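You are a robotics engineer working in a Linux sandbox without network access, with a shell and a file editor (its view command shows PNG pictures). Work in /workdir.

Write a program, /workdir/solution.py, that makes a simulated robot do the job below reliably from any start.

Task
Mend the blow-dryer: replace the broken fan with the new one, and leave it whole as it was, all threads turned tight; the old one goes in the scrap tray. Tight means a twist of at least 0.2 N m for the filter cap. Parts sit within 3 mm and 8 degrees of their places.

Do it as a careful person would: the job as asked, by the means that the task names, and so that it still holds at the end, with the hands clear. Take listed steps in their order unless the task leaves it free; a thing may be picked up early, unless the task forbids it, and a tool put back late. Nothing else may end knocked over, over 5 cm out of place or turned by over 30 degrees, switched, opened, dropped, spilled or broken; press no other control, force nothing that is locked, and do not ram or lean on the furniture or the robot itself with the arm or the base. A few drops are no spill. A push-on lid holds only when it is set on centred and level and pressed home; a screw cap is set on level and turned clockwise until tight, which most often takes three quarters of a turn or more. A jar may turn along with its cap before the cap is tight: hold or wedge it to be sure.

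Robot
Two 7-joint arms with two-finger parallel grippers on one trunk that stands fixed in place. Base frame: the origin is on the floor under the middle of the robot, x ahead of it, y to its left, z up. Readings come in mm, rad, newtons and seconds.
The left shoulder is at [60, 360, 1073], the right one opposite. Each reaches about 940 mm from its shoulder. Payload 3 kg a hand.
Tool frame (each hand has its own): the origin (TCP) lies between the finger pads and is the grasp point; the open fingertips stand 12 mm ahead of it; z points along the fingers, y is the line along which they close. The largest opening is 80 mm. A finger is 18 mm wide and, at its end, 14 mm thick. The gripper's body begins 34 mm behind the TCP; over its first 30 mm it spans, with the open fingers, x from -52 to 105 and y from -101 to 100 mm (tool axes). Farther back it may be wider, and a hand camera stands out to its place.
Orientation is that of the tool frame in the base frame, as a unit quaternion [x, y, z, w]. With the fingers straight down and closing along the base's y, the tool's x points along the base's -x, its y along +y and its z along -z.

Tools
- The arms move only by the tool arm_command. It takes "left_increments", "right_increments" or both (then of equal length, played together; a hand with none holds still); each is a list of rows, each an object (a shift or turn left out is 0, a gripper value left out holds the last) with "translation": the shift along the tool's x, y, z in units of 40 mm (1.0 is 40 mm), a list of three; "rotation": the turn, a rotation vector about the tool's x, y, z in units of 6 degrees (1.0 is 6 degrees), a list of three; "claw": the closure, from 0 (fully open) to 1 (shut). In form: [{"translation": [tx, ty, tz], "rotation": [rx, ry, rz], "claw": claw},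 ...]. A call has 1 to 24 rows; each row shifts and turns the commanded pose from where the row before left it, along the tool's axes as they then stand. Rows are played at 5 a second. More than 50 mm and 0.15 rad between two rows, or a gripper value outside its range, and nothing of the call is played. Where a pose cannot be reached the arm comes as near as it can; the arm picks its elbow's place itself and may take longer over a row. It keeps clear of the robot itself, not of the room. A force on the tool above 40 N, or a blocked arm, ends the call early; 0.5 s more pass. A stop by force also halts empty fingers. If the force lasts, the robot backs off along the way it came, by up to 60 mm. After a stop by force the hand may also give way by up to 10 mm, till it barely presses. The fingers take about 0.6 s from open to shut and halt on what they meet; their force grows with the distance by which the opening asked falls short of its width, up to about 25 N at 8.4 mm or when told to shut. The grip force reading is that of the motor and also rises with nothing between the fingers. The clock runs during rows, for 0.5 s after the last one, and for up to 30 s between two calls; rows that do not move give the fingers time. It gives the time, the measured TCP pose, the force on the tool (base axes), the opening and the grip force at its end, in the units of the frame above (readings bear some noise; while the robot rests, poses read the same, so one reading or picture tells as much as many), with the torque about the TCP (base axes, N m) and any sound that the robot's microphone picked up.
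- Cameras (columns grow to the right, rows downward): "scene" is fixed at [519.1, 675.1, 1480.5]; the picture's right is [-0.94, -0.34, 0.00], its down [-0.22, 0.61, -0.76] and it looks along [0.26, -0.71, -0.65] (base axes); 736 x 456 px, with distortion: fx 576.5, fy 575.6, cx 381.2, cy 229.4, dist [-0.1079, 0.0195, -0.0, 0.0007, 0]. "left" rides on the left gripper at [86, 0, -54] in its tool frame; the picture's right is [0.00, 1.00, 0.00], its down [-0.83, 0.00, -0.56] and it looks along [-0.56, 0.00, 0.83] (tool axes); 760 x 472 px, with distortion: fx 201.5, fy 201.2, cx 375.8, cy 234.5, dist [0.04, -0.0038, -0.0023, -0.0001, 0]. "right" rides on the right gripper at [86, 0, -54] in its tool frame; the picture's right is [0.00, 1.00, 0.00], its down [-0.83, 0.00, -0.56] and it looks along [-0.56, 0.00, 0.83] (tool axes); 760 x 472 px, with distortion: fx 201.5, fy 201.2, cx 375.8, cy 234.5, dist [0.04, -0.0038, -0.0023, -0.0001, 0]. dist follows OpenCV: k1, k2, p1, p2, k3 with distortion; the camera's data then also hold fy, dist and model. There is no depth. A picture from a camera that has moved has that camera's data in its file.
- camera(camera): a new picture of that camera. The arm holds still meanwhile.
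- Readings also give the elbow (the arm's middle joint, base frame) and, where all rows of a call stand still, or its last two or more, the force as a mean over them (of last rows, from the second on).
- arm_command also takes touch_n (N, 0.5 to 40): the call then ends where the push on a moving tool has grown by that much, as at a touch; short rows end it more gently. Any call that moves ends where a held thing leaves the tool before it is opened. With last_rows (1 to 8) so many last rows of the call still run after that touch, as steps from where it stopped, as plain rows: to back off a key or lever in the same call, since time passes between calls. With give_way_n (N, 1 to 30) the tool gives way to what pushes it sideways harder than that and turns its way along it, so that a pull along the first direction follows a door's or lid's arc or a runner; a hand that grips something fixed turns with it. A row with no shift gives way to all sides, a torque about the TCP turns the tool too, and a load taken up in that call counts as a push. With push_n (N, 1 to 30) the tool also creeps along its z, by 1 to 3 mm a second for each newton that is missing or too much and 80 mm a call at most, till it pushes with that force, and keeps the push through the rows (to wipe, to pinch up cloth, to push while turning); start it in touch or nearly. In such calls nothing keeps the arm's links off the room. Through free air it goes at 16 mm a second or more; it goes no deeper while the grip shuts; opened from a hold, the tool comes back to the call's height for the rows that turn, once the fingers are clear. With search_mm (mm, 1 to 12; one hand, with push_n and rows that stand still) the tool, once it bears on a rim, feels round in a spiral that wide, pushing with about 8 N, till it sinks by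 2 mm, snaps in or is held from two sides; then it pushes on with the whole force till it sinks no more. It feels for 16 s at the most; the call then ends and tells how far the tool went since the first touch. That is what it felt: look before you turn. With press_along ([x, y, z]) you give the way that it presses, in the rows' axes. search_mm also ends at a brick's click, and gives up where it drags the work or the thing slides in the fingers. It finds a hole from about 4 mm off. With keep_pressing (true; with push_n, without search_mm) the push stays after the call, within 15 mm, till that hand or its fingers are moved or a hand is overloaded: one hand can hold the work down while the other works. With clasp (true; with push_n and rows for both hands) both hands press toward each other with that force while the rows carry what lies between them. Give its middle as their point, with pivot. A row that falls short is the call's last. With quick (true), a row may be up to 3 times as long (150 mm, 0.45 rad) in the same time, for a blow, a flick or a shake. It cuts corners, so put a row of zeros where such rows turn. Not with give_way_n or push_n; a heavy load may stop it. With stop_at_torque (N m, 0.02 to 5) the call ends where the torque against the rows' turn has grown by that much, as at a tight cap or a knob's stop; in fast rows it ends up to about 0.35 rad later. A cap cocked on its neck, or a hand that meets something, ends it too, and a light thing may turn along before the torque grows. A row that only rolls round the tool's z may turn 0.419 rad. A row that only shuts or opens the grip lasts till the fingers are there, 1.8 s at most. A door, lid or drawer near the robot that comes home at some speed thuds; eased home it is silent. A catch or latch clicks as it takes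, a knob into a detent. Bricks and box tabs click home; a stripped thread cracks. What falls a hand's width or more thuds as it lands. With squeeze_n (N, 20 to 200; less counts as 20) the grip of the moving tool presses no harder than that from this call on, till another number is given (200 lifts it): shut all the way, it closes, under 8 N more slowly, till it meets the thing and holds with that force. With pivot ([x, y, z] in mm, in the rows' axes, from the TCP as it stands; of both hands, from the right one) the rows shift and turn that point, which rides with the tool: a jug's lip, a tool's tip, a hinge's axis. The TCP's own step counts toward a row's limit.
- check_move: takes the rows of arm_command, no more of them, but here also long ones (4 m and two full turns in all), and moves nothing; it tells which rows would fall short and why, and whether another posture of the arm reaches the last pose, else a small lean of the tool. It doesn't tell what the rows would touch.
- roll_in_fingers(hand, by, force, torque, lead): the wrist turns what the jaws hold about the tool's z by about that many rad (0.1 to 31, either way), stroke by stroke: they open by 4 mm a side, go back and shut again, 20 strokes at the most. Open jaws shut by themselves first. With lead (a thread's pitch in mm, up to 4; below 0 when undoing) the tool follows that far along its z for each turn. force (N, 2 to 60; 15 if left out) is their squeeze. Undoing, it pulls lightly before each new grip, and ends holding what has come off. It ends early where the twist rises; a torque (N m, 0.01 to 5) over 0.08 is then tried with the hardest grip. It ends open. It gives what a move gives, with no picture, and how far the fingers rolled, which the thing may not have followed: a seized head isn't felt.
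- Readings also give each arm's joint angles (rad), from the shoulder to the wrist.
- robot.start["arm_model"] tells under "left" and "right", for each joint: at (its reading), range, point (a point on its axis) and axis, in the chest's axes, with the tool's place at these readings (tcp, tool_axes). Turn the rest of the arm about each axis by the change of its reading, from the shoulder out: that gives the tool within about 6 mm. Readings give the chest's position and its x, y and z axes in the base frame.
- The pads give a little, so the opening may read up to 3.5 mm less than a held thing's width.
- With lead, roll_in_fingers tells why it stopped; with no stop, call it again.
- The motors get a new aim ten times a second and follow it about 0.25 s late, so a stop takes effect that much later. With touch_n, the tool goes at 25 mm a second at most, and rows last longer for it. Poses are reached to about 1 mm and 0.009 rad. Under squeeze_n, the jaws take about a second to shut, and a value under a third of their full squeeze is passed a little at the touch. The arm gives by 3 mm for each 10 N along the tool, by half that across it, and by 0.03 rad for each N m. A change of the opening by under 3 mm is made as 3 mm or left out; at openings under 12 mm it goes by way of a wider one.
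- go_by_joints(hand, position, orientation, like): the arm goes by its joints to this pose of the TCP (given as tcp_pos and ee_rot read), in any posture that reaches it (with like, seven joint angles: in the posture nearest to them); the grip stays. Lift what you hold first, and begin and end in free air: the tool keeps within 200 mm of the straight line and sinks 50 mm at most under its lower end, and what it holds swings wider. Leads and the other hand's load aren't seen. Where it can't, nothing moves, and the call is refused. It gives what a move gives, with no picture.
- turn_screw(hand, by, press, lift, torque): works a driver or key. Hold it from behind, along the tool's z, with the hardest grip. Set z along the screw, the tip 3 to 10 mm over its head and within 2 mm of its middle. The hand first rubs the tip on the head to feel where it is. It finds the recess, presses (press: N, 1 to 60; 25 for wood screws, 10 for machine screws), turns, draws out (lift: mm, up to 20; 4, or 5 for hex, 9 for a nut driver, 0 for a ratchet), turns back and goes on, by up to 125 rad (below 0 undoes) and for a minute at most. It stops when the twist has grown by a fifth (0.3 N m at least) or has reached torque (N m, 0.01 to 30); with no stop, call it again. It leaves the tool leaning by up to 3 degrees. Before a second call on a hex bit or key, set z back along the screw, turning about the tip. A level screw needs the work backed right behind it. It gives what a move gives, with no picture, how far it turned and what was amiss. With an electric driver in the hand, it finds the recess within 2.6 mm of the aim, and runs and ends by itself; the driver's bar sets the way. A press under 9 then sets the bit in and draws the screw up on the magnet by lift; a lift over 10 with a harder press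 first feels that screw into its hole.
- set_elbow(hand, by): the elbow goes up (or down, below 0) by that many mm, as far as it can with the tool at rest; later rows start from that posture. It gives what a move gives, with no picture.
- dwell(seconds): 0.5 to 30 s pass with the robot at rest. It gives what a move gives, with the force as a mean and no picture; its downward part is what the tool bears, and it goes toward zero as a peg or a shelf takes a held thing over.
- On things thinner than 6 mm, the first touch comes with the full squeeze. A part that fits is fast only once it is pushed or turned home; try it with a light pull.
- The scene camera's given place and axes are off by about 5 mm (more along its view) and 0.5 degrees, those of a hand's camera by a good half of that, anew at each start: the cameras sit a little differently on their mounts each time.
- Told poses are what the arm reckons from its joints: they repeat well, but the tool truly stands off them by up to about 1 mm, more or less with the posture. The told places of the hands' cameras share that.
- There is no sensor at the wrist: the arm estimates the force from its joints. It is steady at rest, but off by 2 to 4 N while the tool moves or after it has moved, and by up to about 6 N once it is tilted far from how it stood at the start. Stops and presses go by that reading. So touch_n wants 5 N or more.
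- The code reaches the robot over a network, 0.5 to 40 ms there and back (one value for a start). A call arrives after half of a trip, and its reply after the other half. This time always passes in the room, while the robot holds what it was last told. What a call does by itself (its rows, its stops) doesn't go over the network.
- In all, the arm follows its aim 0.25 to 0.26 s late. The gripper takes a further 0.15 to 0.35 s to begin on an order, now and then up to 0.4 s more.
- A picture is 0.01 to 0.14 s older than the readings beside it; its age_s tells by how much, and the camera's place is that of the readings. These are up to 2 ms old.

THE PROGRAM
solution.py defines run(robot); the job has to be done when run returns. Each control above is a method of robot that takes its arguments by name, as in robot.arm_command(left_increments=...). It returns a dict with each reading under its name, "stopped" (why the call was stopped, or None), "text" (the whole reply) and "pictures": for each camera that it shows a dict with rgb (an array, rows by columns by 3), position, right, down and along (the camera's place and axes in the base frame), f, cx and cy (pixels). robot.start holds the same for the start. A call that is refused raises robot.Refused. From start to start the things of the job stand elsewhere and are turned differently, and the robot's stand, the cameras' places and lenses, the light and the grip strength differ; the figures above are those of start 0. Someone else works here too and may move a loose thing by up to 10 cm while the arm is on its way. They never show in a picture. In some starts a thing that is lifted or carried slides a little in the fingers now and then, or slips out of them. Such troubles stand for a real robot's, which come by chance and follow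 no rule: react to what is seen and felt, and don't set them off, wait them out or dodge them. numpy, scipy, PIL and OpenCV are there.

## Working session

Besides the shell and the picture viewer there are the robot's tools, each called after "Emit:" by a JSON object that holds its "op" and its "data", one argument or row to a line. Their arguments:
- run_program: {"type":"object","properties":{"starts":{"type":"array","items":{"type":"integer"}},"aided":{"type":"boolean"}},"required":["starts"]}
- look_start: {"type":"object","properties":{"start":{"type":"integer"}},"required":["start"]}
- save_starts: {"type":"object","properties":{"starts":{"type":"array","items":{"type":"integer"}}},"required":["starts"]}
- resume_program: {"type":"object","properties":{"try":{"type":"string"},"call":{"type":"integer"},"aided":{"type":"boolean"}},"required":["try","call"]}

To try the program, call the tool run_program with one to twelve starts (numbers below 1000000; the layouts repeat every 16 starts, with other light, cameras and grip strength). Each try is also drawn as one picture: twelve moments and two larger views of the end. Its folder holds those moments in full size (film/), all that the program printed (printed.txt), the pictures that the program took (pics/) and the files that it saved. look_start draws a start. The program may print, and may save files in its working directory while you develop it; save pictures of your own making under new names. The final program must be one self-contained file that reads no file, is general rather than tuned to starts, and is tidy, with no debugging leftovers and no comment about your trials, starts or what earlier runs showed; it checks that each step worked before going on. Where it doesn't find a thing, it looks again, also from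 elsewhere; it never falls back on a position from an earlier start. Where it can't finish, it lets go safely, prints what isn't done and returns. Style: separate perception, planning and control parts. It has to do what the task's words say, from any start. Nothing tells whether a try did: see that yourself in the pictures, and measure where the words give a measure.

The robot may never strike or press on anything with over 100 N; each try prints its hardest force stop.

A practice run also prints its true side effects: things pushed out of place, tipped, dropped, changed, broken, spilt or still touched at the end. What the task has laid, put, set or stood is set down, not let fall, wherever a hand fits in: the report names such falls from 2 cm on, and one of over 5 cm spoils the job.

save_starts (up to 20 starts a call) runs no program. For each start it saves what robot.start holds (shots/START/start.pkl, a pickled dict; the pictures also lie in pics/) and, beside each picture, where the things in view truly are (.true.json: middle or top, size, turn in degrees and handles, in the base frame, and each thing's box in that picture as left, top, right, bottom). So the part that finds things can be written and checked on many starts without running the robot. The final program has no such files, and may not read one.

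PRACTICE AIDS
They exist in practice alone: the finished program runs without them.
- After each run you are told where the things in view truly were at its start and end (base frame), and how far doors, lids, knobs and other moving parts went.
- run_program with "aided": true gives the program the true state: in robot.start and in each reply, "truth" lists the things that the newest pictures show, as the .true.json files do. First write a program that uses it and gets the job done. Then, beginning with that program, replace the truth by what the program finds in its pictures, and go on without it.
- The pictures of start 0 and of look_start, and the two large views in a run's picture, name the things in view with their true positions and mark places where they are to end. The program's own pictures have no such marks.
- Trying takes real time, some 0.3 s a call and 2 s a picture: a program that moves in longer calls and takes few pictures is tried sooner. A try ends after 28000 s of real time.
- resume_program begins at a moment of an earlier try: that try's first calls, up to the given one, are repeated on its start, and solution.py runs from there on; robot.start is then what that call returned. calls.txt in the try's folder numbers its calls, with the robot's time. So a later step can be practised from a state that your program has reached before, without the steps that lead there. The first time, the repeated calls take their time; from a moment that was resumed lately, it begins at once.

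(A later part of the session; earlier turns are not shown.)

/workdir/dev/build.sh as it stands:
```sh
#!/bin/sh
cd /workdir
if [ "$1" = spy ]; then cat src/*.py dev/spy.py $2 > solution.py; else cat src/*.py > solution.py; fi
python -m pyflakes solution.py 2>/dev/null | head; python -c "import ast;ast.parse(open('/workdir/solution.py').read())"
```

```bash
cd /workdir; cat src/b3_parts.py; cat src/b1_view.py
```

```text
@dataclass(frozen=True)
class Looks:
    """A part's edges on the bench, on the dryer and in the hand, and the colour of its top out to a radius."""
    standing: list
    seated: list
    held: list
    top_radius: float
    light: tuple
    blue: tuple
    green: tuple

    def likeness(self, light, blue, green):
        ranges = ((light, self.light, 0.1), (blue, self.blue, 0.03), (green, self.green, 0.015))
        return np.prod([ramp(value, low - soft, low) * ramp(value, high + soft, high)
                        for value, (low, high), soft in ranges], axis=0)


LOOKS = {
    CAP: Looks(CAP_EDGES, CAP_EDGES, CAP_EDGES, 24.0, (0.0, 0.55), (-0.15, 0.12), (-0.05, 0.05)),
    BASKET: Looks(BASKET_ON_MAT, BASKET_SEATED, BASKET_HELD, 17.0, (0.5, 2.0), (0.0, 0.1), (-0.03, 0.015)),
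    OLD_FAN: Looks(OLD_FAN_ON_MAT, FAN_EDGES, FAN_HELD, 4.0, (0.25, 1.7), (-0.75, -0.38), (0.07, 0.17)),
    NEW_FAN: Looks(FAN_EDGES, FAN_EDGES, FAN_HELD, 4.0, (1.0, 4.0), (-0.06, 0.05), (-0.03, 0.03)),
}


def top_likeness(view, part, feet):
    """How much of the top of a part standing at each foot has the part's own colour."""
    looks = LOOKS[part]
    top = looks.top_radius * np.vstack([heading(np.arange(0, 360, 40)), heading(np.arange(0, 360, 90)) / 2])
    return looks.likeness(*view.colours_at(feet[..., None, :] + top + part.height * UP)).mean(-1)


def standing_map(views, part, feet, balls):
    """How well edges and colour match an upright part at each of some places that lie close together."""
    middle, scores = feet.mean(0), np.zeros((len(views), len(feet)))
    for view, score in zip(views, scores):
        colour = top_likeness(view, part, feet) * view.sees(feet + part.height * UP, balls)
        likely = colour > 0.3
        if likely.any():
            outline = shape_outline(LOOKS[part].standing, view.origin - middle, 2.0).placed(middle)
            points, reach = outline.points + (feet[likely] - middle)[:, None], max(1.0, 1.2 * view.scale_at(middle))
            score[likely] = colour[likely] * edge_strength(view, outline, points, reach).mean(1)
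    return np.sort(scores, axis=0)[-3:].mean(0)


def find_standing(views, scene, part, around, radius):
    """The foot of the part where it stands upright on the bench within a radius, or None."""
    balls = dryer_balls(scene)
    tile = lattice(np.arange(-24, 25, 2.0), np.arange(-24, 25, 2.0), [0.0])
    steps = np.arange(-((radius + 25) // 50), (radius + 25) // 50 + 1) * 50
    best, foot = 0.25, None
    for offset in lattice(steps, steps, [0.0]):
        feet = at_height(around, scene.bench) + offset + tile
        feet = feet[(np.linalg.norm((feet - around)[:, :2], axis=1) < radius) & scene.has_room(feet, part)]
        scores = standing_map(views, part, feet, balls) if len(feet) else [0.0]
        if max(scores) > best:
            best, foot = max(scores), feet[np.argmax(scores)]
    if foot is None:
        return None
    views = [view for view in views if view.sees(foot + part.height * UP, balls)]
    return fit_shape(views, LOOKS[part].standing, foot, (2.5, 2.5, 0))[0]


def find_seated(views, scene, part):
    """The foot of the part where it sits on the dryer, home or a little above, or None."""
    foot, match = fit_shape(views, LOOKS[part].seated, scene.seat(part) + 4 * UP, (7, 7, 9))
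    return foot if match > 0.18 and max(top_likeness(view, part, foot) for view in views) > 0.5 else None


def find_motor(views, scene):
    """The middle of the bare motor's top, or None."""
    top, match = fit_shape(views, MOTOR_EDGES, scene.axis + MOTOR_TOP * UP, (6, 6, 4))
    return top if match > 0.33 else None


def find_held(view, part, foot):
    """The foot of an upright held part in the tool frame, or None. One picture does not tell a fan's height."""
    span = (6, 6, 0 if part == NEW_FAN else 8)
    foot, match = fit_shape([view], LOOKS[part].held, view.tcp + view.tool @ foot, span)
    return (foot - view.tcp) @ view.tool if match > 0.2 else None


def describe_bench(views, scene):
    """Fill in the scene round a dryer whose axis is known. Returns the name of the first thing not found."""
    scene.handle = find_handle(views, scene.axis)
    if scene.handle is None:
        return "the handle"
    tray = find_tray(views, scene)
    if tray is None:
        return "the scrap tray"
    scene.tray, scene.tray_yaw = tray
    scene.backdrop = find_backdrop(views, scene)
    if scene.backdrop is None:
        return "the leaflet"
    mat = find_mat(views, scene)
    if mat is None:
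        return "the mat"
    scene.mat, scene.bare_spots = mat
    scene.clutter, scene.low_clutter = find_clutter(views, scene)
    scene.lying[NEW_FAN] = find_standing(views, scene, NEW_FAN, scene.axis, 330)
    return "the new fan" if scene.lying[NEW_FAN] is None else None

# ---------------------------------------------------------------------------------------------
# Perception
# ---------------------------------------------------------------------------------------------

@dataclass(frozen=True)
class Mount:
    """A hand camera's place and axes in the tool frame, and the gains that take out its colour cast."""
    place: np.ndarray
    axes: np.ndarray
    gains: np.ndarray


class View:
    """A hand camera's picture, with the pose and opening of the hand that took it."""

    def __init__(self, picture, tcp, tool, gap, mount=None):
        told_axes = Rotation.from_matrix([picture["right"], picture["down"], picture["along"]]).as_matrix()
        self.mount = mount or Mount((np.array(picture["position"]) - tcp) @ tool, told_axes @ tool, np.ones(3))
        self.rgb = np.ascontiguousarray(picture["rgb"] * self.mount.gains, np.float32)
        self.tcp, self.tool, self.gap = tcp, tool, gap
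        self.focal = np.array([picture["f"], picture.get("fy", picture["f"])])
        self.centre = np.array([picture["cx"], picture["cy"]])
        self.dist = np.array(picture.get("dist", np.zeros(5)), float)

    @property
    def origin(self):
        return self.tcp + self.tool @ self.mount.place

    @cached_property
    def tones(self):
        """Lightness, blue against yellow, and red against green."""
        mix = np.array([[1 / 3, 1 / 3, 1 / 3], [-0.5, -0.5, 1], [1, -1, 0]], np.float32)
        return cv2.GaussianBlur(self.rgb, (0, 0), 0.7) @ mix.T

    @cached_property
    def colours(self):
        """Lightness against the whole picture's, and the logarithms of blue over red and green over both."""
        smooth = cv2.GaussianBlur(self.rgb, (0, 0), 1.0)
        red, green, blue = np.moveaxis(np.log(smooth + 4), -1, 0)
        return np.dstack([smooth.mean(-1) / self.brightness, blue - red, green - (red + blue) / 2])

    @cached_property
    def brightness(self):
        return float(np.median(self.rgb[::8, ::8]))

    def project(self, points):
        local = (points - self.origin) @ (self.tool @ self.mount.axes.T)
        depth = np.maximum(local[..., 2], 1e-3)
        x, y = np.clip(local[..., 0] / depth, -3, 3), np.clip(local[..., 1] / depth, -3, 3)
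        k1, k2, p1, p2, k3 = self.dist
        r2 = np.minimum(x * x + y * y, 6.0)
        gain = 1 + r2 * (k1 + r2 * (k2 + r2 * k3))
        bent = [x * gain + 2 * p1 * x * y + p2 * (r2 + 2 * x * x), y * gain + 2 * p2 * x * y + p1 * (r2 + 2 * y * y)]
        return np.stack(bent, -1) * self.focal + self.centre

    def scale_at(self, point):
        """Pixels to the millimetre."""
        return self.focal[0] / np.linalg.norm(point - self.origin)

    def colours_at(self, points):
        return np.moveaxis(sample(self.colours, self.project(points)), -1, 0)

    def sees(self, points, balls=()):
        """Which points lie in the picture and are hidden neither by this hand nor by a (centre, radius) ball."""
        pixels = self.project(points)
        height, width = self.rgb.shape[:2]
        seen = ((pixels > 1) & (pixels < (width - 2, height - 2))).all(-1)
        lens, local = self.mount.place, (points - self.tcp) @ self.tool
        ray = local - lens
        for x in (10.0, 0.0, -10.0):
            share = (x - lens[0]) / np.minimum(ray[..., 0], -1e-6)
            side, z = np.abs(lens[1] + share * ray[..., 1]) - self.gap / 2, lens[2] + share * ray[..., 2]
            finger = (z < 13.5) & (side > -1.5 + np.clip(-12 - z, 0, 8)) & (side < 16 + np.clip(-4 - z, 0, 14))
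            seen &= (share > 1) | ~(finger | (z < -26))
        length = np.linalg.norm(ray, axis=-1)
        for centre, radius in balls:
            to_ball = (centre - self.origin) @ self.tool
            along = ray @ to_ball / length
            seen &= (along > length) | (to_ball @ to_ball - along ** 2 > radius ** 2)
        return seen


def sample(image, pixels):
    flat = pixels.reshape(-1, 2).astype(np.float32)
    padded = np.pad(flat, ((0, -len(flat) % 1024), (0, 0))).reshape(-1, 1024, 2)
    values = cv2.remap(image, padded, None, cv2.INTER_LINEAR, borderMode=cv2.BORDER_REPLICATE)
    return values.reshape(-1, *image.shape[2:])[:len(flat)].reshape(pixels.shape[:-1] + image.shape[2:])


LIGHTER, DARKER, LESS_BLUE, LESS_RED, DIFFERENT = (1, 0, 0), (-1, 0, 0), (-0.5, -2, 0), (0, 0, -1), (0, 0, 0)


@dataclass
class Outline:
    """Edge points, their tangents and outward directions, and how the tones change going outward."""
    points: np.ndarray
    tangents: np.ndarray
    outward: np.ndarray
    change: np.ndarray

    @staticmethod
    def join(pieces):
        return Outline(*[np.concatenate([getattr(piece, name) for piece in pieces])
                         for name in ("points", "tangents", "outward", "change")])

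    @staticmethod
    def line(start, end, outward, change, count=16):
        points = np.linspace(start, end, count)
        return Outline(points, np.tile(unit(points[-1] - points[0]), (count, 1)), np.tile(outward, (count, 1)),
                       np.tile(change, (count, 1)))

    @staticmethod
    def arc(radius, z, first, last, change, spacing=1.3):
        angles = np.linspace(first, last, int(np.radians(last - first) * radius / spacing) + 2)
        return Outline(radius * heading(angles) + z * UP, heading(angles + 90), heading(angles),
                       np.tile(change, (len(angles), 1)))

    def placed(self, origin, axes=np.eye(3)):
        return Outline(origin + self.points @ axes.T, self.tangents @ axes.T, self.outward @ axes.T, self.change)

    def where(self, keep):
        return Outline(self.points[keep], self.tangents[keep], self.outward[keep], self.change[keep])


def edge_strength(view, outline, points, reach):
    """For each set of points (a shifted copy of the outline's), how well each lies on an edge, from -1 to 1."""
    here = view.project(outline.points)
    normals = unit((view.project(outline.points + 0.1 * outline.tangents) - here)[:, ::-1] * (1, -1))
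    normals *= np.sign(((view.project(outline.points + 0.1 * outline.outward) - here) * normals).sum(1))[:, None]
    pixels = view.project(points)
    step = sample(view.tones, pixels + reach * normals) - sample(view.tones, pixels - reach * normals)
    step = ndimage.uniform_filter1d(step, 5, axis=-2)
    step = np.where(outline.change.any(1), (step * outline.change).sum(-1), np.linalg.norm(step, axis=-1))
    return step / (np.abs(step) + 0.25 * view.brightness)


def climb(score, start, span, finest=0.05):
    """Coarse-to-fine grid search for the parameters with the highest score; score(trials, coarseness)."""
    best, span = np.array(start, float), np.array(span, float)
    ticks = np.linspace(-1, 1, 13)
    while True:
        trials = best + lattice(*[ticks * s if s else [0.0] for s in span])
        spacing = span * (ticks[1] - ticks[0])
        values = score(trials, spacing.max())
        best = trials[np.argmax(values)]
        if spacing.max() <= finest:
            return best, float(values.max())
        span, ticks = spacing * 1.2, np.linspace(-1, 1, 5)


PAD_SHIFT = np.array([0.5, 0.0, -2.0])


def pad_outline(gap):
    """The dark finger pads as the hand's own camera sees them, in the tool frame."""
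    pieces = []
    for side in (1.0, -1.0):
        inner, root, outer = side * (gap / 2 + np.array([1.5, 8.1, 8.93]))
        pieces += [Outline.line((9, inner, 11), (9, root, 11), (0, 0, 1), LIGHTER, 12),
                   Outline.line((9, outer, 9.5), (9, outer, -1), (0, side, 0), LIGHTER),
                   Outline.line((6, root, -3.23), (-7, root, -3.23), (0, side, 0), LIGHTER),
                   Outline.line((-9, inner, -3.23), (-9, root - side, -3.23), (-1, 0, 0), LIGHTER, 12)]
    return Outline.join(pieces).placed(PAD_SHIFT)


def calibrated_mount(view):
    """Where the camera truly sits, from where it sees the hand's open pads, and its cast, from the white body."""
    outline = pad_outline(view.gap).placed(view.tcp, view.tool)

    def score(shifts, coarseness):
        points = outline.points - (shifts @ view.tool.T)[:, None]
        return edge_strength(view, outline, points, max(0.8, 1.2 * coarseness)).mean(1)

    shift, quality = climb(score, np.zeros(3), (10, 10, 10))
    third = view.rgb.shape[1] // 3
    white = np.median(view.rgb[-40:-8, third:-third], axis=(0, 1))
    return Mount(view.mount.place + shift, view.mount.axes, white.mean() / white) if quality > 0.25 else None


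# Edges of upright things: kind, radius, height or heights over the foot, and the change going outward.
CAP_EDGES = [("far", 28.8, 49.8, LIGHTER), ("sides", 28.9, (6, 44), LIGHTER), ("near", 29.0, 0.0, LIGHTER)]
BASKET_ON_MAT = [("far", 22.3, 38.0, LESS_BLUE), ("near", 22.0, 37.5, LESS_BLUE)]
BASKET_TOP = [("far", 22.3, 38.0, DIFFERENT), ("far", 20.0, 37.7, LIGHTER), ("near", 22.4, 36.3, DARKER),
              ("near", 19.5, 36.5, LIGHTER), ("sides", 22.3, (10, 32), DIFFERENT)]
BASKET_SEATED = BASKET_TOP + [("near", 23.2, 7.5, DARKER)]
BASKET_HELD = BASKET_TOP + [("near", 23.0, -0.3, LIGHTER)]
FAN_EDGES = [("far", 6.9, 22.5, DARKER), ("near", 7.1, 22.5, DARKER), ("near", 20.0, 0.5, DARKER)]
OLD_FAN_ON_MAT = FAN_EDGES[:2] + [("near", 19.0, 1.0, DIFFERENT)]
FAN_HELD = [("near", 20.0, 0.25, DARKER), ("near", 18.6, 1.3, LIGHTER), ("sides", 6.6, (12, 21), DARKER)]
MOTOR_EDGES = [("far", 11.2, 0.0, DARKER), ("near", 11.1, 0.0, DARKER),
               ("far", 2.5, 13.9, DARKER), ("near", 2.5, 13.9, DARKER)]
TRAY_EDGES = [("square", 49.0, (1.0, 25.0), LESS_RED)]


def shape_outline(shape, eye, sparse=1.0):
    """The edges of a shape as seen from a point, both in the shape's own frame."""
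    toward, distance = np.degrees(np.arctan2(eye[1], eye[0])), np.hypot(eye[0], eye[1])
    pieces = []
    for kind, radius, z, change in shape:
        half = np.degrees(np.arccos(min(radius / max(distance, 1e-6), 0.9)))
        spacing = sparse * radius ** 0.5 / 4
        if kind == "near":
            pieces.append(Outline.arc(radius, z, toward - half, toward + half, change, spacing))
        elif kind == "far":
            pieces.append(Outline.arc(radius, z, toward + half, toward + 360 - half, change, spacing))
        elif kind == "square":
            for out in heading(np.arange(0, 360, 90)):
                middle = radius * out + z[0 if eye @ out > radius else 1] * UP
                along = 0.8 * radius * np.cross(UP, out)
                pieces.append(Outline.line(middle - along, middle + along, out, change, 30))
        elif distance > 1.3 * radius:
            for out in heading(toward + np.array([half, -half])):
                pieces.append(Outline.line(radius * out + z[0] * UP, radius * out + z[1] * UP, out, change, int(20 / sparse)))
    return Outline.join(pieces)


def visible_outline(view, shape, foot, axes=np.eye(3)):
    outline = shape_outline(shape, (view.origin - foot) @ axes).placed(foot, axes)
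    return outline.where(view.sees(outline.points))


def fit_shape(views, shape, foot, span, axes=np.eye(3)):
    """The place of a shape near a guess, and how well its edges match there."""
    for span in (np.array(span, float), np.minimum(span, 0.8)):
        pairs = [(view, visible_outline(view, shape, foot, axes)) for view in views]
        pairs = [(view, outline) for view, outline in pairs if len(outline.points) > 15]
        if not pairs:
            return foot, 0.0

        def score(shifts, coarseness):
            return np.mean([edge_strength(view, outline, outline.points + shifts[:, None],
                                          max(0.8, 0.6 * coarseness * view.scale_at(foot))).mean(1)
                            for view, outline in pairs], axis=0)

        shift, quality = climb(score, np.zeros(3), span)
        foot = foot + shift
    return foot, quality
```

```bash
cd /workdir; cat src/b2_survey.py; cat dev/spy.py; cat dev/summ.py; cat dev/env.py; cat dev/data.py
```

```text
def ramp(values, low, high):
    return np.clip((values - low) / (high - low), 0, 1)


def blueness(light, blue, green):
    return ramp(blue, 0.35, 0.6) * ramp(light, 0.9, 0.7)


def darkness(light, blue, green):
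    return ramp(light, 0.55, 0.35) * ramp(np.abs(blue), 0.5, 0.3)


def redness(light, blue, green):
    return ramp(-blue, 0.2, 0.35) * ramp(-green, 0.07, 0.14)


def yellowness(light, blue, green):
    return ramp(-blue, 0.3, 0.7) * ramp(green, 0.08, 0.25)


def vividness(light, blue, green):
    return ramp(np.hypot(blue / 2, 2 * green), 0.3, 0.45)


def average_seen(views, points, measure, balls=(), least=1):
    """The mean of a colour measure over the views that see each point; nan where too few do."""
    seen = np.array([view.sees(points, balls) for view in views])
    values = np.array([measure(*view.colours_at(points)) for view in views])
    return np.where(seen.sum(0) >= least, (values * seen).sum(0) / np.maximum(seen.sum(0), 1), np.nan)


def find_dryer(views):
    """The foot of the axis of a blue barrel under a dark cap, or None."""
    def match(view, feet):
        toward = np.degrees(np.arctan2(*(view.origin - feet)[:, 1::-1].T))
        facing = 30 * heading(toward[:, None] + (-38, 0, 38))
        barrel = feet[:, None] + np.hstack([facing + z * UP for z in (92, 110)])
        cap = feet[:, None] + np.hstack([facing + z * UP for z in (126, 144, 162)] + [170 * UP - facing / 2])
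        seen = view.sees(feet + 100 * UP)
        return seen * blueness(*view.colours_at(barrel)).mean(1) * darkness(*view.colours_at(cap)).mean(1)

    feet = lattice(np.arange(400, 950, 7.0), np.arange(-500, 501, 7.0), np.arange(660, 821, 10.0))
    facing_sides = [feet + 30 * unit((view.origin - feet) * (1, 1, 0)) + 100 * UP for view in views]
    feet = feet[sum(blueness(*view.colours_at(side)) > 0.5 for view, side in zip(views, facing_sides)) >= 2]
    if not len(feet):
        return None
    scores = np.sort([match(view, feet) for view in views], axis=0)[-2:].prod(0)
    if scores.max() < 0.25:
        return None
    foot, quality = fit_shape(views, CAP_EDGES, feet[np.argmax(scores)] + CAP.seat * UP, (12, 12, 12))
    return foot - CAP.seat * UP if quality > 0.2 else None


def find_handle(views, axis):
    """The heading of the dark handle with its yellow label, or None."""
    headings = np.arange(0, 360, 0.5)
    body = dryer_balls(Scene(axis, 0.0))[:BODY_BALLS]

    def along(distances, measure):
        points = axis + HANDLE_TOP * UP + heading(headings)[:, None] * np.array(distances)[:, None]
        return np.nan_to_num(average_seen(views, points, measure, body)).mean(1)

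    score = along(np.arange(64, 92, 3), yellowness) * along((44, 50, 106, 114, 122), darkness)
    score = ndimage.gaussian_filter1d(score, 4, mode="wrap")
    return float(headings[np.argmax(score)]) if score.max() > 0.15 else None


BODY_BALLS = 7


def dryer_balls(scene):
    """Balls that cover the dryer, for telling what it hides: first the body, then the handle and its fork."""
    along = heading(scene.handle)
    return ([(scene.axis + z * UP, 37.0) for z in np.linspace(5, scene.dryer_height - 22, BODY_BALLS)]
            + [(scene.axis + u * along + 90 * UP, 21.0) for u in range(45, 126, 16)]
            + [(scene.axis + 91 * along + z * UP, 27.0) for z in (10, 35, 60, 80)])


class Floor:
    """A square grid on the bench round the dryer."""

    def __init__(self, axis, spacing=2.0):
        self.spacing = spacing
        xs, ys = np.arange(-280, 201, spacing), np.arange(-380, 381, spacing)
        self.points = axis + lattice(xs, ys, [0.0]).reshape(len(xs), len(ys), 3)


def find_tray(views, scene):
    """The middle of the red square tray's foot and its yaw, or None."""
    floor = Floor(scene.axis)
    red = average_seen(views, floor.points + 0.7 * TRAY_RIM * UP, redness, dryer_balls(scene))
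    evidence = np.nan_to_num(2 * red - 1).astype(np.float32)
    offsets = lattice(np.arange(-45, 46), np.arange(-45, 46), [0]) * floor.spacing
    best = (0.5, None, None)
    for yaw in range(-45, 45, 2):
        out = np.abs(offsets @ turn("z", yaw)).max(1).reshape(91, 91) - TRAY_HALF
        inside, around = out < 0, (out > 0) & (out < 14)
        kernel = (inside / inside.sum() - around / around.sum()).astype(np.float32) / 2
        match = cv2.filter2D(evidence, -1, kernel, borderType=cv2.BORDER_CONSTANT)
        if match.max() > best[0]:
            best = (match.max(), floor.points.reshape(-1, 3)[np.argmax(match)], float(yaw))
    _, foot, yaw = best
    return None if foot is None else (fit_shape(views, TRAY_EDGES, foot, (9, 9, 0), turn("z", yaw))[0], yaw)


def find_mat(views, scene):
    """The corners of the grey mat that the dryer stands on, and the spots of it that are bare."""
    floor = Floor(scene.axis)
    balls = dryer_balls(scene)

    def greyness(light, blue, green):
        return ramp(blue, 0.08, 0.03) * ramp(blue, -0.33, -0.24) * ramp(np.abs(green), 0.1, 0.06) * (light > 0.4)

    def roughness(light, blue, green):
        light = np.log(light + 0.05)
        return np.abs(cv2.GaussianBlur(light, (0, 0), 0.8) - cv2.GaussianBlur(light, (0, 0), 3.0))

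    grey = np.nan_to_num(average_seen(views, floor.points, greyness, balls)) > 0.6
    grey = ndimage.binary_opening(grey & (scene.backdrop.distance(floor.points) > 4), np.ones((5, 5)))
    labels, _ = ndimage.label(grey)
    close = labels[grey & (np.linalg.norm(floor.points - scene.axis, axis=-1) < 110)]
    if not close.size:
        return None
    mat = labels == np.bincount(close).argmax()
    corners = cv2.boxPoints(cv2.minAreaRect(floor.points[mat][:, :2].astype(np.float32)))
    bare = mat & (np.nan_to_num(average_seen(views, floor.points, roughness, balls), nan=1) < 0.04)
    room = ndimage.distance_transform_edt(ndimage.binary_closing(bare)) * floor.spacing
    return corners, floor.points[::5, ::5][room[::5, ::5] > CAP.radius + 6]


def find_backdrop(views, scene):
    """The leaning sheet behind the dryer: the plane on which the views agree best, or None."""
    balls = dryer_balls(scene)
    ys, zs = np.arange(-170, 191, 4.0), np.arange(8, 130, 3.0)
    y, z = np.meshgrid(ys, zs, indexing="ij")

    def sheet(foot, slope, skew):
        return scene.axis + np.stack([foot + slope * z + skew * y, y, z], -1)

    def agreement(foot, slope, skew, blur):
        points = sheet(foot, slope, skew)
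        details, seen = [], np.array([view.sees(points, balls) for view in views])
        for view in views:
            light = np.log(view.colours_at(points)[0] + 0.2)
            details.append(cv2.GaussianBlur(light, (0, 0), blur) - cv2.GaussianBlur(light, (0, 0), 4 * blur))
        details = np.clip(details, -0.2, 0.2) * seen
        own = (details ** 2).sum(0)
        return (details.sum(0) ** 2 - own).sum() / max((own * (seen.sum(0) - 1)).sum(), 1e-6)

    start = max(lattice(np.arange(70, 260, 9.0), (0.3, 0.5, 0.7, 0.9), (0.0,)), key=lambda p: agreement(*p, 1.5))
    best = optimize.minimize(lambda p: -agreement(*p, 0.7), start, method="Nelder-Mead", options={
        "initial_simplex": start + np.diag([0, 5, 0.1, 0.02])[:, 1:], "xatol": 0.05, "fatol": 0.002, "maxfev": 150})
    foot, slope, skew = best.x
    return Plane(scene.axis + (foot, 0, 0), unit(np.array([-1, skew, slope]))) if -best.fun > 0.25 else None


def find_clutter(views, scene):
    """Points on the columns beside the mat that look coloured from every view, and a layer for low things."""
    ground = Floor(scene.axis, 6.0).points
    off_mat = (scene.inside_mat(ground) < -4) & (scene.backdrop.distance(ground) > 0)
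    levels = np.arange(0, 170, 6.0)
    columns = ground[:, :, None] + levels[:, None] * UP
    solid = np.nan_to_num(average_seen(views, columns, vividness, dryer_balls(scene), 3))
    filled = np.cumsum(solid, axis=-1) / np.arange(1, len(levels) + 1)
    tops = (levels * ((solid > 0.85) & (filled > 0.7))).max(-1) * off_mat
    tops = np.maximum(tops, ndimage.maximum_filter(tops, 3) - 6)
    standing = (levels <= tops[..., None]) & (levels > LOW_CLUTTER) & off_mat[..., None]
    return columns[standing], ground[off_mat] + LOW_CLUTTER * UP


import pickle, traceback, inspect, time
np.set_printoptions(suppress=True,linewidth=200,precision=1)
LOG=open('log.txt','w',buffering=1)
class Spy:
    def __init__(s,robot):
        s.r=robot; s.start=robot.start; s.Refused=robot.Refused; s.known={}; s.last=robot.start; s.slow=0; s.note(robot.start); s.calls=0; s.job=None
    def note(s,rep):
        for t in rep.get('truth') or []:
            if 'centre' in t or 'top' in t: s.known[t['name']]=t
    def log(s,*a): print(s.calls,*a,file=LOG)
    def where(s):
        st=[f for f in inspect.stack(0)[2:] if isinstance(f.frame.f_locals.get('self'),Job) and f.function not in('run','persist','travel')]
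        part=next((f.frame.f_locals['part'].name.split()[0] for f in st if f.frame.f_locals.get('part')),'')
        return '-'.join([f.function.replace('_','') for f in st[::-1]][-3:]+[part])
    def __getattr__(s,name):
        def f(**kw):
            rep=getattr(s.r,name)(**kw); s.note(rep); s.calls+=1
            if name=='camera':
                k=kw['camera']; tag=s.where(); pic={a:b for a,b in rep['pictures'][k].items() if a!='rgb'}
                h=s.job.hands.get(k); m=h and h.mount
                pickle.dump(dict(pic=pic,side=k,call=s.calls,tag=tag,p=s.last.get(k+'_tcp_pos'),q=s.last.get(k+'_ee_rot'),gap=s.last.get(k+'_finger_gap'),truth=rep.get('truth'),mount=m and (m.place,m.axes,m.gains)),open(f'{s.calls:03d}_{tag}.pkl','wb'))
                if h and h.holding and rep.get('truth'):
                    t=s.known[h.holding.name]; s.log('   inhand',tag,(np.array(t['centre'])-h.point)@h.axes,'tilt',t['tilt'],'gap',h.gap)
            elif name=='check_move':
                if 'every row' not in rep['text']: s.log('   check:',s.where(),rep['text'][:160].replace('\n',' '))
            else:
                s.last=rep
                x=[l.replace("the force on the tool changed by as much as was asked; the commanded pose now lies on the row's line",'touch')[:130] for l in rep['text'].split('\n') if not l.startswith(('left','right','chest','time'))]
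                if x: s.log('   |',s.where(),x,*[f"{k} {np.array(rep[k+'_tcp_pos'])} F{np.array(rep[k+'_wrist_force'])}" for k in SHOULDER if k+'_increments' in kw or kw.get('hand')==k])
            return rep
        return f
    def foot(s,name):
        t=s.known.get(name)
        return np.full(3,np.nan) if not t else at_height(t['centre'],t['foot_top_z'][0])
SPY=None
def _wrap(name,part_at=None):
    g=globals()[name]
    def f(*a):
        t=time.process_time(); r=g(*a); part=a[part_at] if part_at else None
        err=''
        if r is not None and part and name!='find_held': err=f"err {r-SPY.foot(part.name)} tilt {SPY.known.get(part.name,{}).get('tilt')}"
        if r is None and part: err=f"TRUTH {SPY.foot(part.name)} tilt {SPY.known.get(part.name,{}).get('tilt')}"
        if name=='find_held': err=f'ref {a[2]}'
        SPY.log(name,part.name if part else '',r,err,'q %.2f'%LASTQ[0],'%.1fs'%(time.process_time()-t)); return r
    globals()[name]=f
LASTQ=[0]
_fs=fit_shape
def fit_shape(*a):
    r=_fs(*a); LASTQ[0]=r[1]; return r
for _n,_p in (('find_standing',2),('find_seated',2),('find_motor',None),('find_held',1),('find_tray',None),('find_dryer',None),('find_handle',None)): _wrap(_n,_p)
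def _logged(cls,name):
    g=getattr(cls,name)
    def f(obj,*a,**k):
        r=g(obj,*a,**k); SPY.log(name,*[getattr(x,'name',getattr(x,'side',x)) for x in a if not isinstance(x,list)],'->',r if name!='plan_grasp' else (r[0].side,r[1])); return r
    setattr(cls,name,f)
for _n in ('first_reachable','plan_grasp'): _logged(Job,_n)
_rec=Job.recover
def _recover(obj,part,trouble):
    SPY.log('TROUBLE',trouble); return _rec(obj,part,trouble)
Job.recover=_recover
def run(robot):
    global SPY
    SPY=Spy(robot); job=SPY.job=Job(SPY)
    try: job.run()
    except Exception: print(traceback.format_exc()[-900:])
    SPY.log('END',SPY.last['time'],{k:(v.get('centre') or v.get('top'),v.get('tilt')) for k,v in SPY.known.items() if k.split()[-1] in('cap','fan','basket','tray')})
import sys,glob,re
for run in sorted(glob.glob(f'/workdir/runs/{sys.argv[1]}_*'),key=lambda r:int(r.split('start')[-1])):
    try: L=open(run+'/log.txt').read().splitlines()
    except FileNotFoundError: print(run,'no log'); continue
    P=open(run+'/printed.txt').read().strip().splitlines()
    peck={k:sum('insert-'+k in l and 'touch' in l for l in L) for k in ('new','lint','filter')}
    tilt=[(l.split()[0],l.split()[2].split('-')[-1],re.search(r'\[.*\]',l).group(),re.search(r'tilt (\d+)',l).group(1)) for l in L if 'inhand puton' in l and int(re.search(r'tilt (\d+)',l).group(1))>1]
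    print(run[14:],'t',L[-1].split()[2],'pecks',list(peck.values()),'grasps',sum('plan_grasp' in l for l in L),'None',sum(' None ' in l and 'END' not in l for l in L),tilt or '',P[-1][:60])
    for l in L:
        if 'TROUBLE' in l or 'thud' in l or 'crack' in l: print('      ',l[:200])
import sys,glob,time,pickle; sys.path.insert(0,'/workdir/dev')
from data import *
for _f in sorted(glob.glob('/workdir/src/[abc]*.py')): exec(compile(open(_f).read(),_f,'exec'))
np.set_printoptions(suppress=True,linewidth=200,precision=2)
NOM=Mount(np.array([86.3,0,-54.]),Rot.from_matrix([[0,1,0],[-.8271,0,-.562],[-.562,0,.8271]]).as_matrix(),np.ones(3))
def V(s,mount=None): return View(s.picture,s.p,s.R,s.gap,mount or (Mount(*s.mount) if getattr(s,'mount',None) else MOUNT.get((s.run,s.side),NOM)))
try: MOUNT={k:Mount(*m) for k,m in pickle.load(open('/workdir/dev/mounts.pkl','rb')).items()}
except Exception: MOUNT={}

def SC(run):
    d=pickle.load(open('/workdir/dev/scenes.pkl','rb'))[run]; return Scene(**(d|{'backdrop':Plane(*d['backdrop'])}))

_SCN={}
def scene_of(run):
    if run not in _SCN:
        S=shots(run,'survey'); c=at_height(next(s for s in S[::-1] if 'filter cap' in s.T).foot('filter cap'),740)
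        sc=Scene(c,0); describe_bench([V(s) for s in S if 'lookat' not in s.tag and getattr(s,'mount',None)],sc); _SCN[run]=sc
    return _SCN[run]
def at(run,*calls): return [s for s in shots(run) if s.call in calls]
import glob,pickle,os,cv2,numpy as np
from scipy.spatial.transform import Rotation as Rot
class Shot:
    def __init__(s,f,png):
        d=pickle.load(open(f,'rb')); s.__dict__.update(d); s.png=png; s.run=os.path.dirname(f); s.name=os.path.basename(s.run)+'/'+os.path.basename(f)[:-4]
        s.T={t['name']:t for t in (d['truth'] or []) if 'centre' in t}
        s.tray=next((t for t in (d['truth'] or []) if t['name']=='scrap tray' and 'top' in t),None)
        if s.q is not None: s.R=Rot.from_quat(s.q).as_matrix(); s.p=np.array(s.p)
    @property
    def rgb(s): return cv2.imread(s.png)[:,:,::-1]
    @property
    def picture(s): return dict(s.pic,rgb=s.rgb)
    def foot(s,name):
        t=s.T[name]; return np.array([*t['centre'][:2],t['foot_top_z'][0]])
def shots(run,*tags):
    P=sorted(glob.glob(run+'/[0-9]*.pkl'),key=lambda f:int(os.path.basename(f).split('_')[0])); G=sorted([g for g in glob.glob(run+'/pics/*.png') if '/000_' not in g],key=lambda f:int(os.path.basename(f).split('_')[0]))
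    assert len(P)==len(G),(run,len(P),len(G))
    S=[Shot(f,g) for f,g in zip(P,G)]
    return [s for s in S if not tags or s.tag.startswith(tags)]
RUNS=sorted(glob.glob('/workdir/runs/01[78]_*'),key=lambda r:int(r.split('start')[-1]))
def montage(ims,cols,out='/workdir/dev/v.png'):
    ims=list(ims)
    while len(ims)%cols: ims.append(np.zeros_like(ims[0]))
    cv2.imwrite(out,np.vstack([np.hstack(ims[i:i+cols]) for i in range(0,len(ims),cols)]))
def crop(rgb,box,sc,gamma=1.0,text=None):
    x0,y0,x1,y1=box
    im=cv2.resize(np.ascontiguousarray(rgb[y0:y1,x0:x1,::-1]).astype(np.float32),None,fx=sc,fy=sc,interpolation=cv2.INTER_CUBIC)
    im=(255*np.clip(im/255.,0,1)**gamma).astype(np.uint8)
    if text: cv2.putText(im,text,(3,14),0,0.45,(0,255,255),1)
    return im
def dots(im,uv,box,sc,col=(0,255,0),r=0):
    for p in (np.reshape(uv,(-1,2))-box[:2]+0.5)*sc-0.5:
        if np.isfinite(p).all() and np.abs(p).max()<1e4: cv2.circle(im,(int(round(p[0])),int(round(p[1]))),r,col,-1)
    return im
```

```bash
cd /workdir; dev/build.sh; cp -r src src_ctx4; wc -l solution.py
```

```text
1399 solution.py
```

Emit:
{"op": "run_program", "data": {
  "starts": [24,25]
}}

```text
start 24: the program ran to its end; ended at 345 s after 198 calls; force stops 0; side effects: none; picture: runs/023_start24/film.png
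truly, at the start (base frame, mm): lint basket middle [728.0, 12.0, 883.0], turned -25.0 degrees; new fan middle [618.0, 129.0, 752.0], turned -77.0 degrees; filter cap middle [728.0, 12.0, 884.0], turned -25.0 degrees; scrap tray top [758.0, -118.0, 744.0], turned -90.0 degrees; little pot middle [613.0, -256.0, 753.0], turned -90.0 degrees; little pot middle [613.0, -336.0, 753.0], turned -90.0 degrees; little funnel middle [703.0, -216.0, 762.0], turned -90.0 degrees; square lotion bottle middle [708.0, -283.0, 779.0], turned -82.0 degrees; cord inlet middle [596.0, 255.0, 750.0], turned -90.0 degrees; capacitor middle [588.0, 335.0, 750.0], turned -90.0 degrees; square shampoo bottle middle [788.0, -216.0, 779.0], turned -82.0 degrees; square spray bottle middle [788.0, -283.0, 779.0], turned -82.0 degrees; switch block middle [596.0, 407.0, 750.0], turned -90.0 degrees; top shell middle [730.0, 298.0, 763.0], turned -90.0 degrees; scrap tray middle [758.0, -118.0, 753.0], turned -90.0 degrees; cold shot button middle [666.0, 406.0, 750.0], turned -90.0 degrees
truly, at the end (base frame, mm): lint basket middle [728.0, 13.0, 883.0], turned -33.0 degrees; filter cap middle [729.0, 12.0, 884.0], turned -26.0 degrees; broken fan middle [758.0, -118.0, 756.0], turned -127.0 degrees; scrap tray top [760.0, -119.0, 744.0], turned -90.0 degrees; capacitor middle [588.0, 335.0, 750.0], turned -90.0 degrees; switch block middle [596.0, 407.0, 750.0], turned -90.0 degrees; little pot middle [613.0, -336.0, 753.0], turned -90.0 degrees; cord inlet middle [596.0, 255.0, 750.0], turned -90.0 degrees; little pot middle [613.0, -256.0, 753.0], turned -90.0 degrees; pot lid middle [613.0, -506.0, 746.0], turned -90.0 degrees; cold shot button middle [666.0, 406.0, 750.0], turned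 -90.0 degrees; square lotion bottle middle [708.0, -283.0, 779.0], turned -82.0 degrees; bottom shell middle [690.0, 493.0, 771.0], turned -90.0 degrees; kit caddy middle [738.0, -421.0, 754.0], turned -90.0 degrees; little funnel middle [703.0, -216.0, 762.0], turned -90.0 degrees; top shell middle [730.0, 298.0, 763.0], turned -90.0 degrees
The blow-dryer is mended.

start 25: the program ran to its end; ended at 349 s after 200 calls; force stops 0; side effects: none; picture: runs/023_start25/film.png
truly, at the start (base frame, mm): new fan middle [645.0, 60.0, 752.0], turned -91.0 degrees; filter cap middle [728.0, 12.0, 884.0], turned -25.0 degrees; scrap tray top [758.0, -118.0, 744.0], turned -90.0 degrees; cord inlet middle [596.0, 255.0, 750.0], turned -90.0 degrees; capacitor middle [588.0, 335.0, 750.0], turned -90.0 degrees; little pot middle [613.0, -336.0, 753.0], turned -90.0 degrees; little pot middle [613.0, -256.0, 753.0], turned -90.0 degrees; blow-dryer body middle [750.0, 58.0, 813.0], turned -25.0 degrees; square lotion bottle middle [708.0, -283.0, 779.0], turned -82.0 degrees; top shell middle [730.0, 298.0, 763.0], turned -90.0 degrees; little funnel middle [703.0, -216.0, 762.0], turned -90.0 degrees; switch block middle [596.0, 407.0, 750.0], turned -90.0 degrees; cold shot button middle [666.0, 407.0, 750.0], turned -90.0 degrees; square spray bottle middle [788.0, -283.0, 779.0], turned -82.0 degrees; square shampoo bottle middle [788.0, -216.0, 779.0], turned -82.0 degrees; kit caddy middle [738.0, -421.0, 754.0], turned -90.0 degrees
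truly, at the end (base frame, mm): lint basket middle [727.0, 13.0, 883.0], turned 44.0 degrees; filter cap middle [728.0, 13.0, 884.0], turned -28.0 degrees; broken fan middle [750.0, -116.0, 756.0], turned -105.0 degrees; scrap tray top [759.0, -118.0, 744.0], turned -90.0 degrees; capacitor middle [588.0, 335.0, 750.0], turned -90.0 degrees; switch block middle [596.0, 407.0, 750.0], turned -90.0 degrees; little pot middle [613.0, -336.0, 753.0], turned -90.0 degrees; cord inlet middle [596.0, 255.0, 750.0], turned -90.0 degrees; little pot middle [613.0, -256.0, 753.0], turned -90.0 degrees; pot lid middle [613.0, -506.0, 746.0], turned -90.0 degrees; cold shot button middle [666.0, 407.0, 750.0], turned -90.0 degrees; square lotion bottle middle [708.0, -283.0, 779.0], turned -82.0 degrees; bottom shell middle [690.0, 493.0, 771.0], turned -90.0 degrees; little funnel middle [703.0, -216.0, 762.0], turned -90.0 degrees; kit caddy middle [738.0, -421.0, 754.0], turned -90.0 degrees; top shell middle [730.0, 298.0, 763.0], turned -90.0 degrees
The blow-dryer is mended.
```

```bash
cd /workdir; python dev/summ.py 022; sed -n 1,200p runs/022_start10/log.txt | cut -c1-260 | sed -n 6,32p
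```

```text
022_start10 t 451.5 pecks [1, 1, 1] grasps 3 None 0  The blow-dryer is mended.
       38 TROUBLE the filter cap slipped out of the fingers
       58 TROUBLE the filter cap did not come off its thread
       72 TROUBLE the filter cap did not come off its thread
022_start11 t 749.2 pecks [1, 1, 68] grasps 8 None 1 [('222', 'filter', '[ 1.3 -0.6 11. ]', '180'), ('336', 'filter', '[ 0.9 -0.6 10.6]', '180'), ('469', 'filter', '[ 2.  -0.  10.4]', '180'), ('588', 'filter', '[ 2.1 -0.2 11.2]', '179')] Stopped because the filter cap did not go in. Not done: scre
       192 TROUBLE the filter cap slipped out of the fingers
       309 TROUBLE the filter cap did not go in
       423 TROUBLE the filter cap did not go in
       440 TROUBLE the filter cap is not where it was
       557 TROUBLE the filter cap did not go in
022_start14 t 352.9 pecks [1, 1, 1] grasps 3 None 0  The blow-dryer is mended.
022_start15 t 391.1 pecks [1, 1, 1] grasps 5 None 0  The blow-dryer is mended.
       191 TROUBLE the filter cap slipped out of the fingers
022_start16 t 354.8 pecks [1, 1, 1] grasps 3 None 0  The blow-dryer is mended.
022_start17 t 346.5 pecks [1, 1, 1] grasps 3 None 0  The blow-dryer is mended.
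022_start18 t 360.0 pecks [1, 1, 1] grasps 3 None 0  The blow-dryer is mended.
022_start19 t 393.4 pecks [1, 1, 1] grasps 4 None 0  The blow-dryer is mended.
       188 TROUBLE the fingers did not get hold of the filter cap
022_start20 t 387.4 pecks [1, 4, 1] grasps 3 None 0  The blow-dryer is mended.
022_start21 t 352.8 pecks [1, 1, 1] grasps 3 None 0  The blow-dryer is mended.
022_start22 t 351.8 pecks [1, 1, 1] grasps 3 None 0  The blow-dryer is mended.
022_start23 t 123.2 pecks [0, 0, 0] grasps 0 None 0  The left hand could not be cleared because the filter cap wa
       42 TROUBLE the filter cap was not felt to stand
30 find_seated filter cap [777.8 -88.  858.2] err [-0.2 -0.   0.2] tilt 0 q 0.38 0.3s
37    | setaside-takeoff-liftoff-filter ['fingers rolled: -13.439', 'strokes: 5', 'stopped: it has come off its thread and is still held'] right [778.5 -89.3 906.3] F[ 0.3 -0.6  0.6]
38    | setaside-takeoff-liftoff-filter ['stopped in row 5 (right hand): the held thing left the tool; the commanded pose is now the measured one'] right [778.4 -89.  942.5] F[ 1.8 -0.1  1.7]
38 TROUBLE the filter cap slipped out of the fingers
46 find_seated filter cap [778.4 -88.6 864.2] err [-0.6  0.4  0.2] tilt 0 q 0.28 0.3s
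52 find_seated filter cap [778.  -88.6 864.4] err [-1.   0.4  0.4] tilt 0 q 0.29 0.2s
57    | setaside-takeoff-liftoff-filter ['fingers rolled: -0.192', 'strokes: 2', 'stopped: the twist at the wrist rose to the torque asked for'] right [778.3 -88.9 901.5] F[ 2.2 -2.1  0.5]
58 TROUBLE the filter cap did not come off its thread
66 find_seated filter cap [778.1 -87.9 864.4] err [-0.9  0.1  0.4] tilt 0 q 0.29 0.3s
71    | setaside-takeoff-liftoff-filter ['fingers rolled: -0.192', 'strokes: 2', 'stopped: the twist at the wrist rose to the torque asked for'] right [778.6 -89.  902.5] F[1.7 0.4 1.6]
72 TROUBLE the filter cap did not come off its thread
80 find_seated filter cap [778.5 -88.  864.2] err [-0.5  0.   0.2] tilt 0 q 0.29 0.3s
87    | setaside-takeoff-liftoff-filter ['fingers rolled: -3.857', 'strokes: 3', 'stopped: it has come off its thread and is still held'] right [779.3 -88.8 908.4] F[1.3 0.4 0.5]
89 first_reachable right a bare spot on the mat -> Pose(point=array([ 677.9, -158.2,  777. ]), yaw=0, lean=0.0)
93    | setaside-park-setdown-filter ['stopped in row 9 (right hand): touch, as far along as the tool got'] right [ 678.5 -158.   776.7] F[ 2.3 -0.1  0.4]
96 find_standing filter cap [ 677.9 -158.2  740. ] err [-0.1 -0.2  0. ] tilt 0 q 0.43 0.1s
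102 find_seated lint basket [778.5 -88.1 864.3] err [-0.5 -0.1  0.3] tilt 0 q 0.30 0.5s
112 first_reachable right a bare spot on the mat -> Pose(point=array([647.9, -78.2, 768.5]), yaw=-40, lean=0.0)
115    | setaside-park-setdown-lint ['stopped in row 9 (right hand): touch, as far along as the tool got'] right [648.7 -77.3 768.6] F[2.2 2.3 1.8]
118 find_standing lint basket [647.5 -78.1 740. ] err [-0.5 -0.1  0. ] tilt 0 q 0.33 0.1s
124 find_seated broken fan [778.8 -88.1 871.5] err [-0.2 -0.1  0.5] tilt 0 q 0.37 0.2s
126 first_reachable left the handle -> Pose(point=array([800.3, -36.1, 859.9]), yaw=-80, lean=45)
130    | scrap-takeoff-pulloff-broken ['stopped in row 8 (left hand): touch, as far along as the tool got'] left [800.8 -35.5 860.4] F[ 0.  -2.3  3.1]
132 first_reachable right the broken fan -> Pose(point=array([778.8, -88.1, 899. ]), yaw=50, lean=15)
143    | scrap-takeoff-pulloff-broken ['heard: pop'] right [777.9 -89.1 930.6] F[ 0.1 -0.4  1.1]
147 first_reachable right the tray -> Pose(point=array([ 808.7, -219.2,  776.2]), yaw=-30, lean=1)
149    inhand scrap-broken [ 3.8  0.1 15.7] tilt 14 gap 12.8
```

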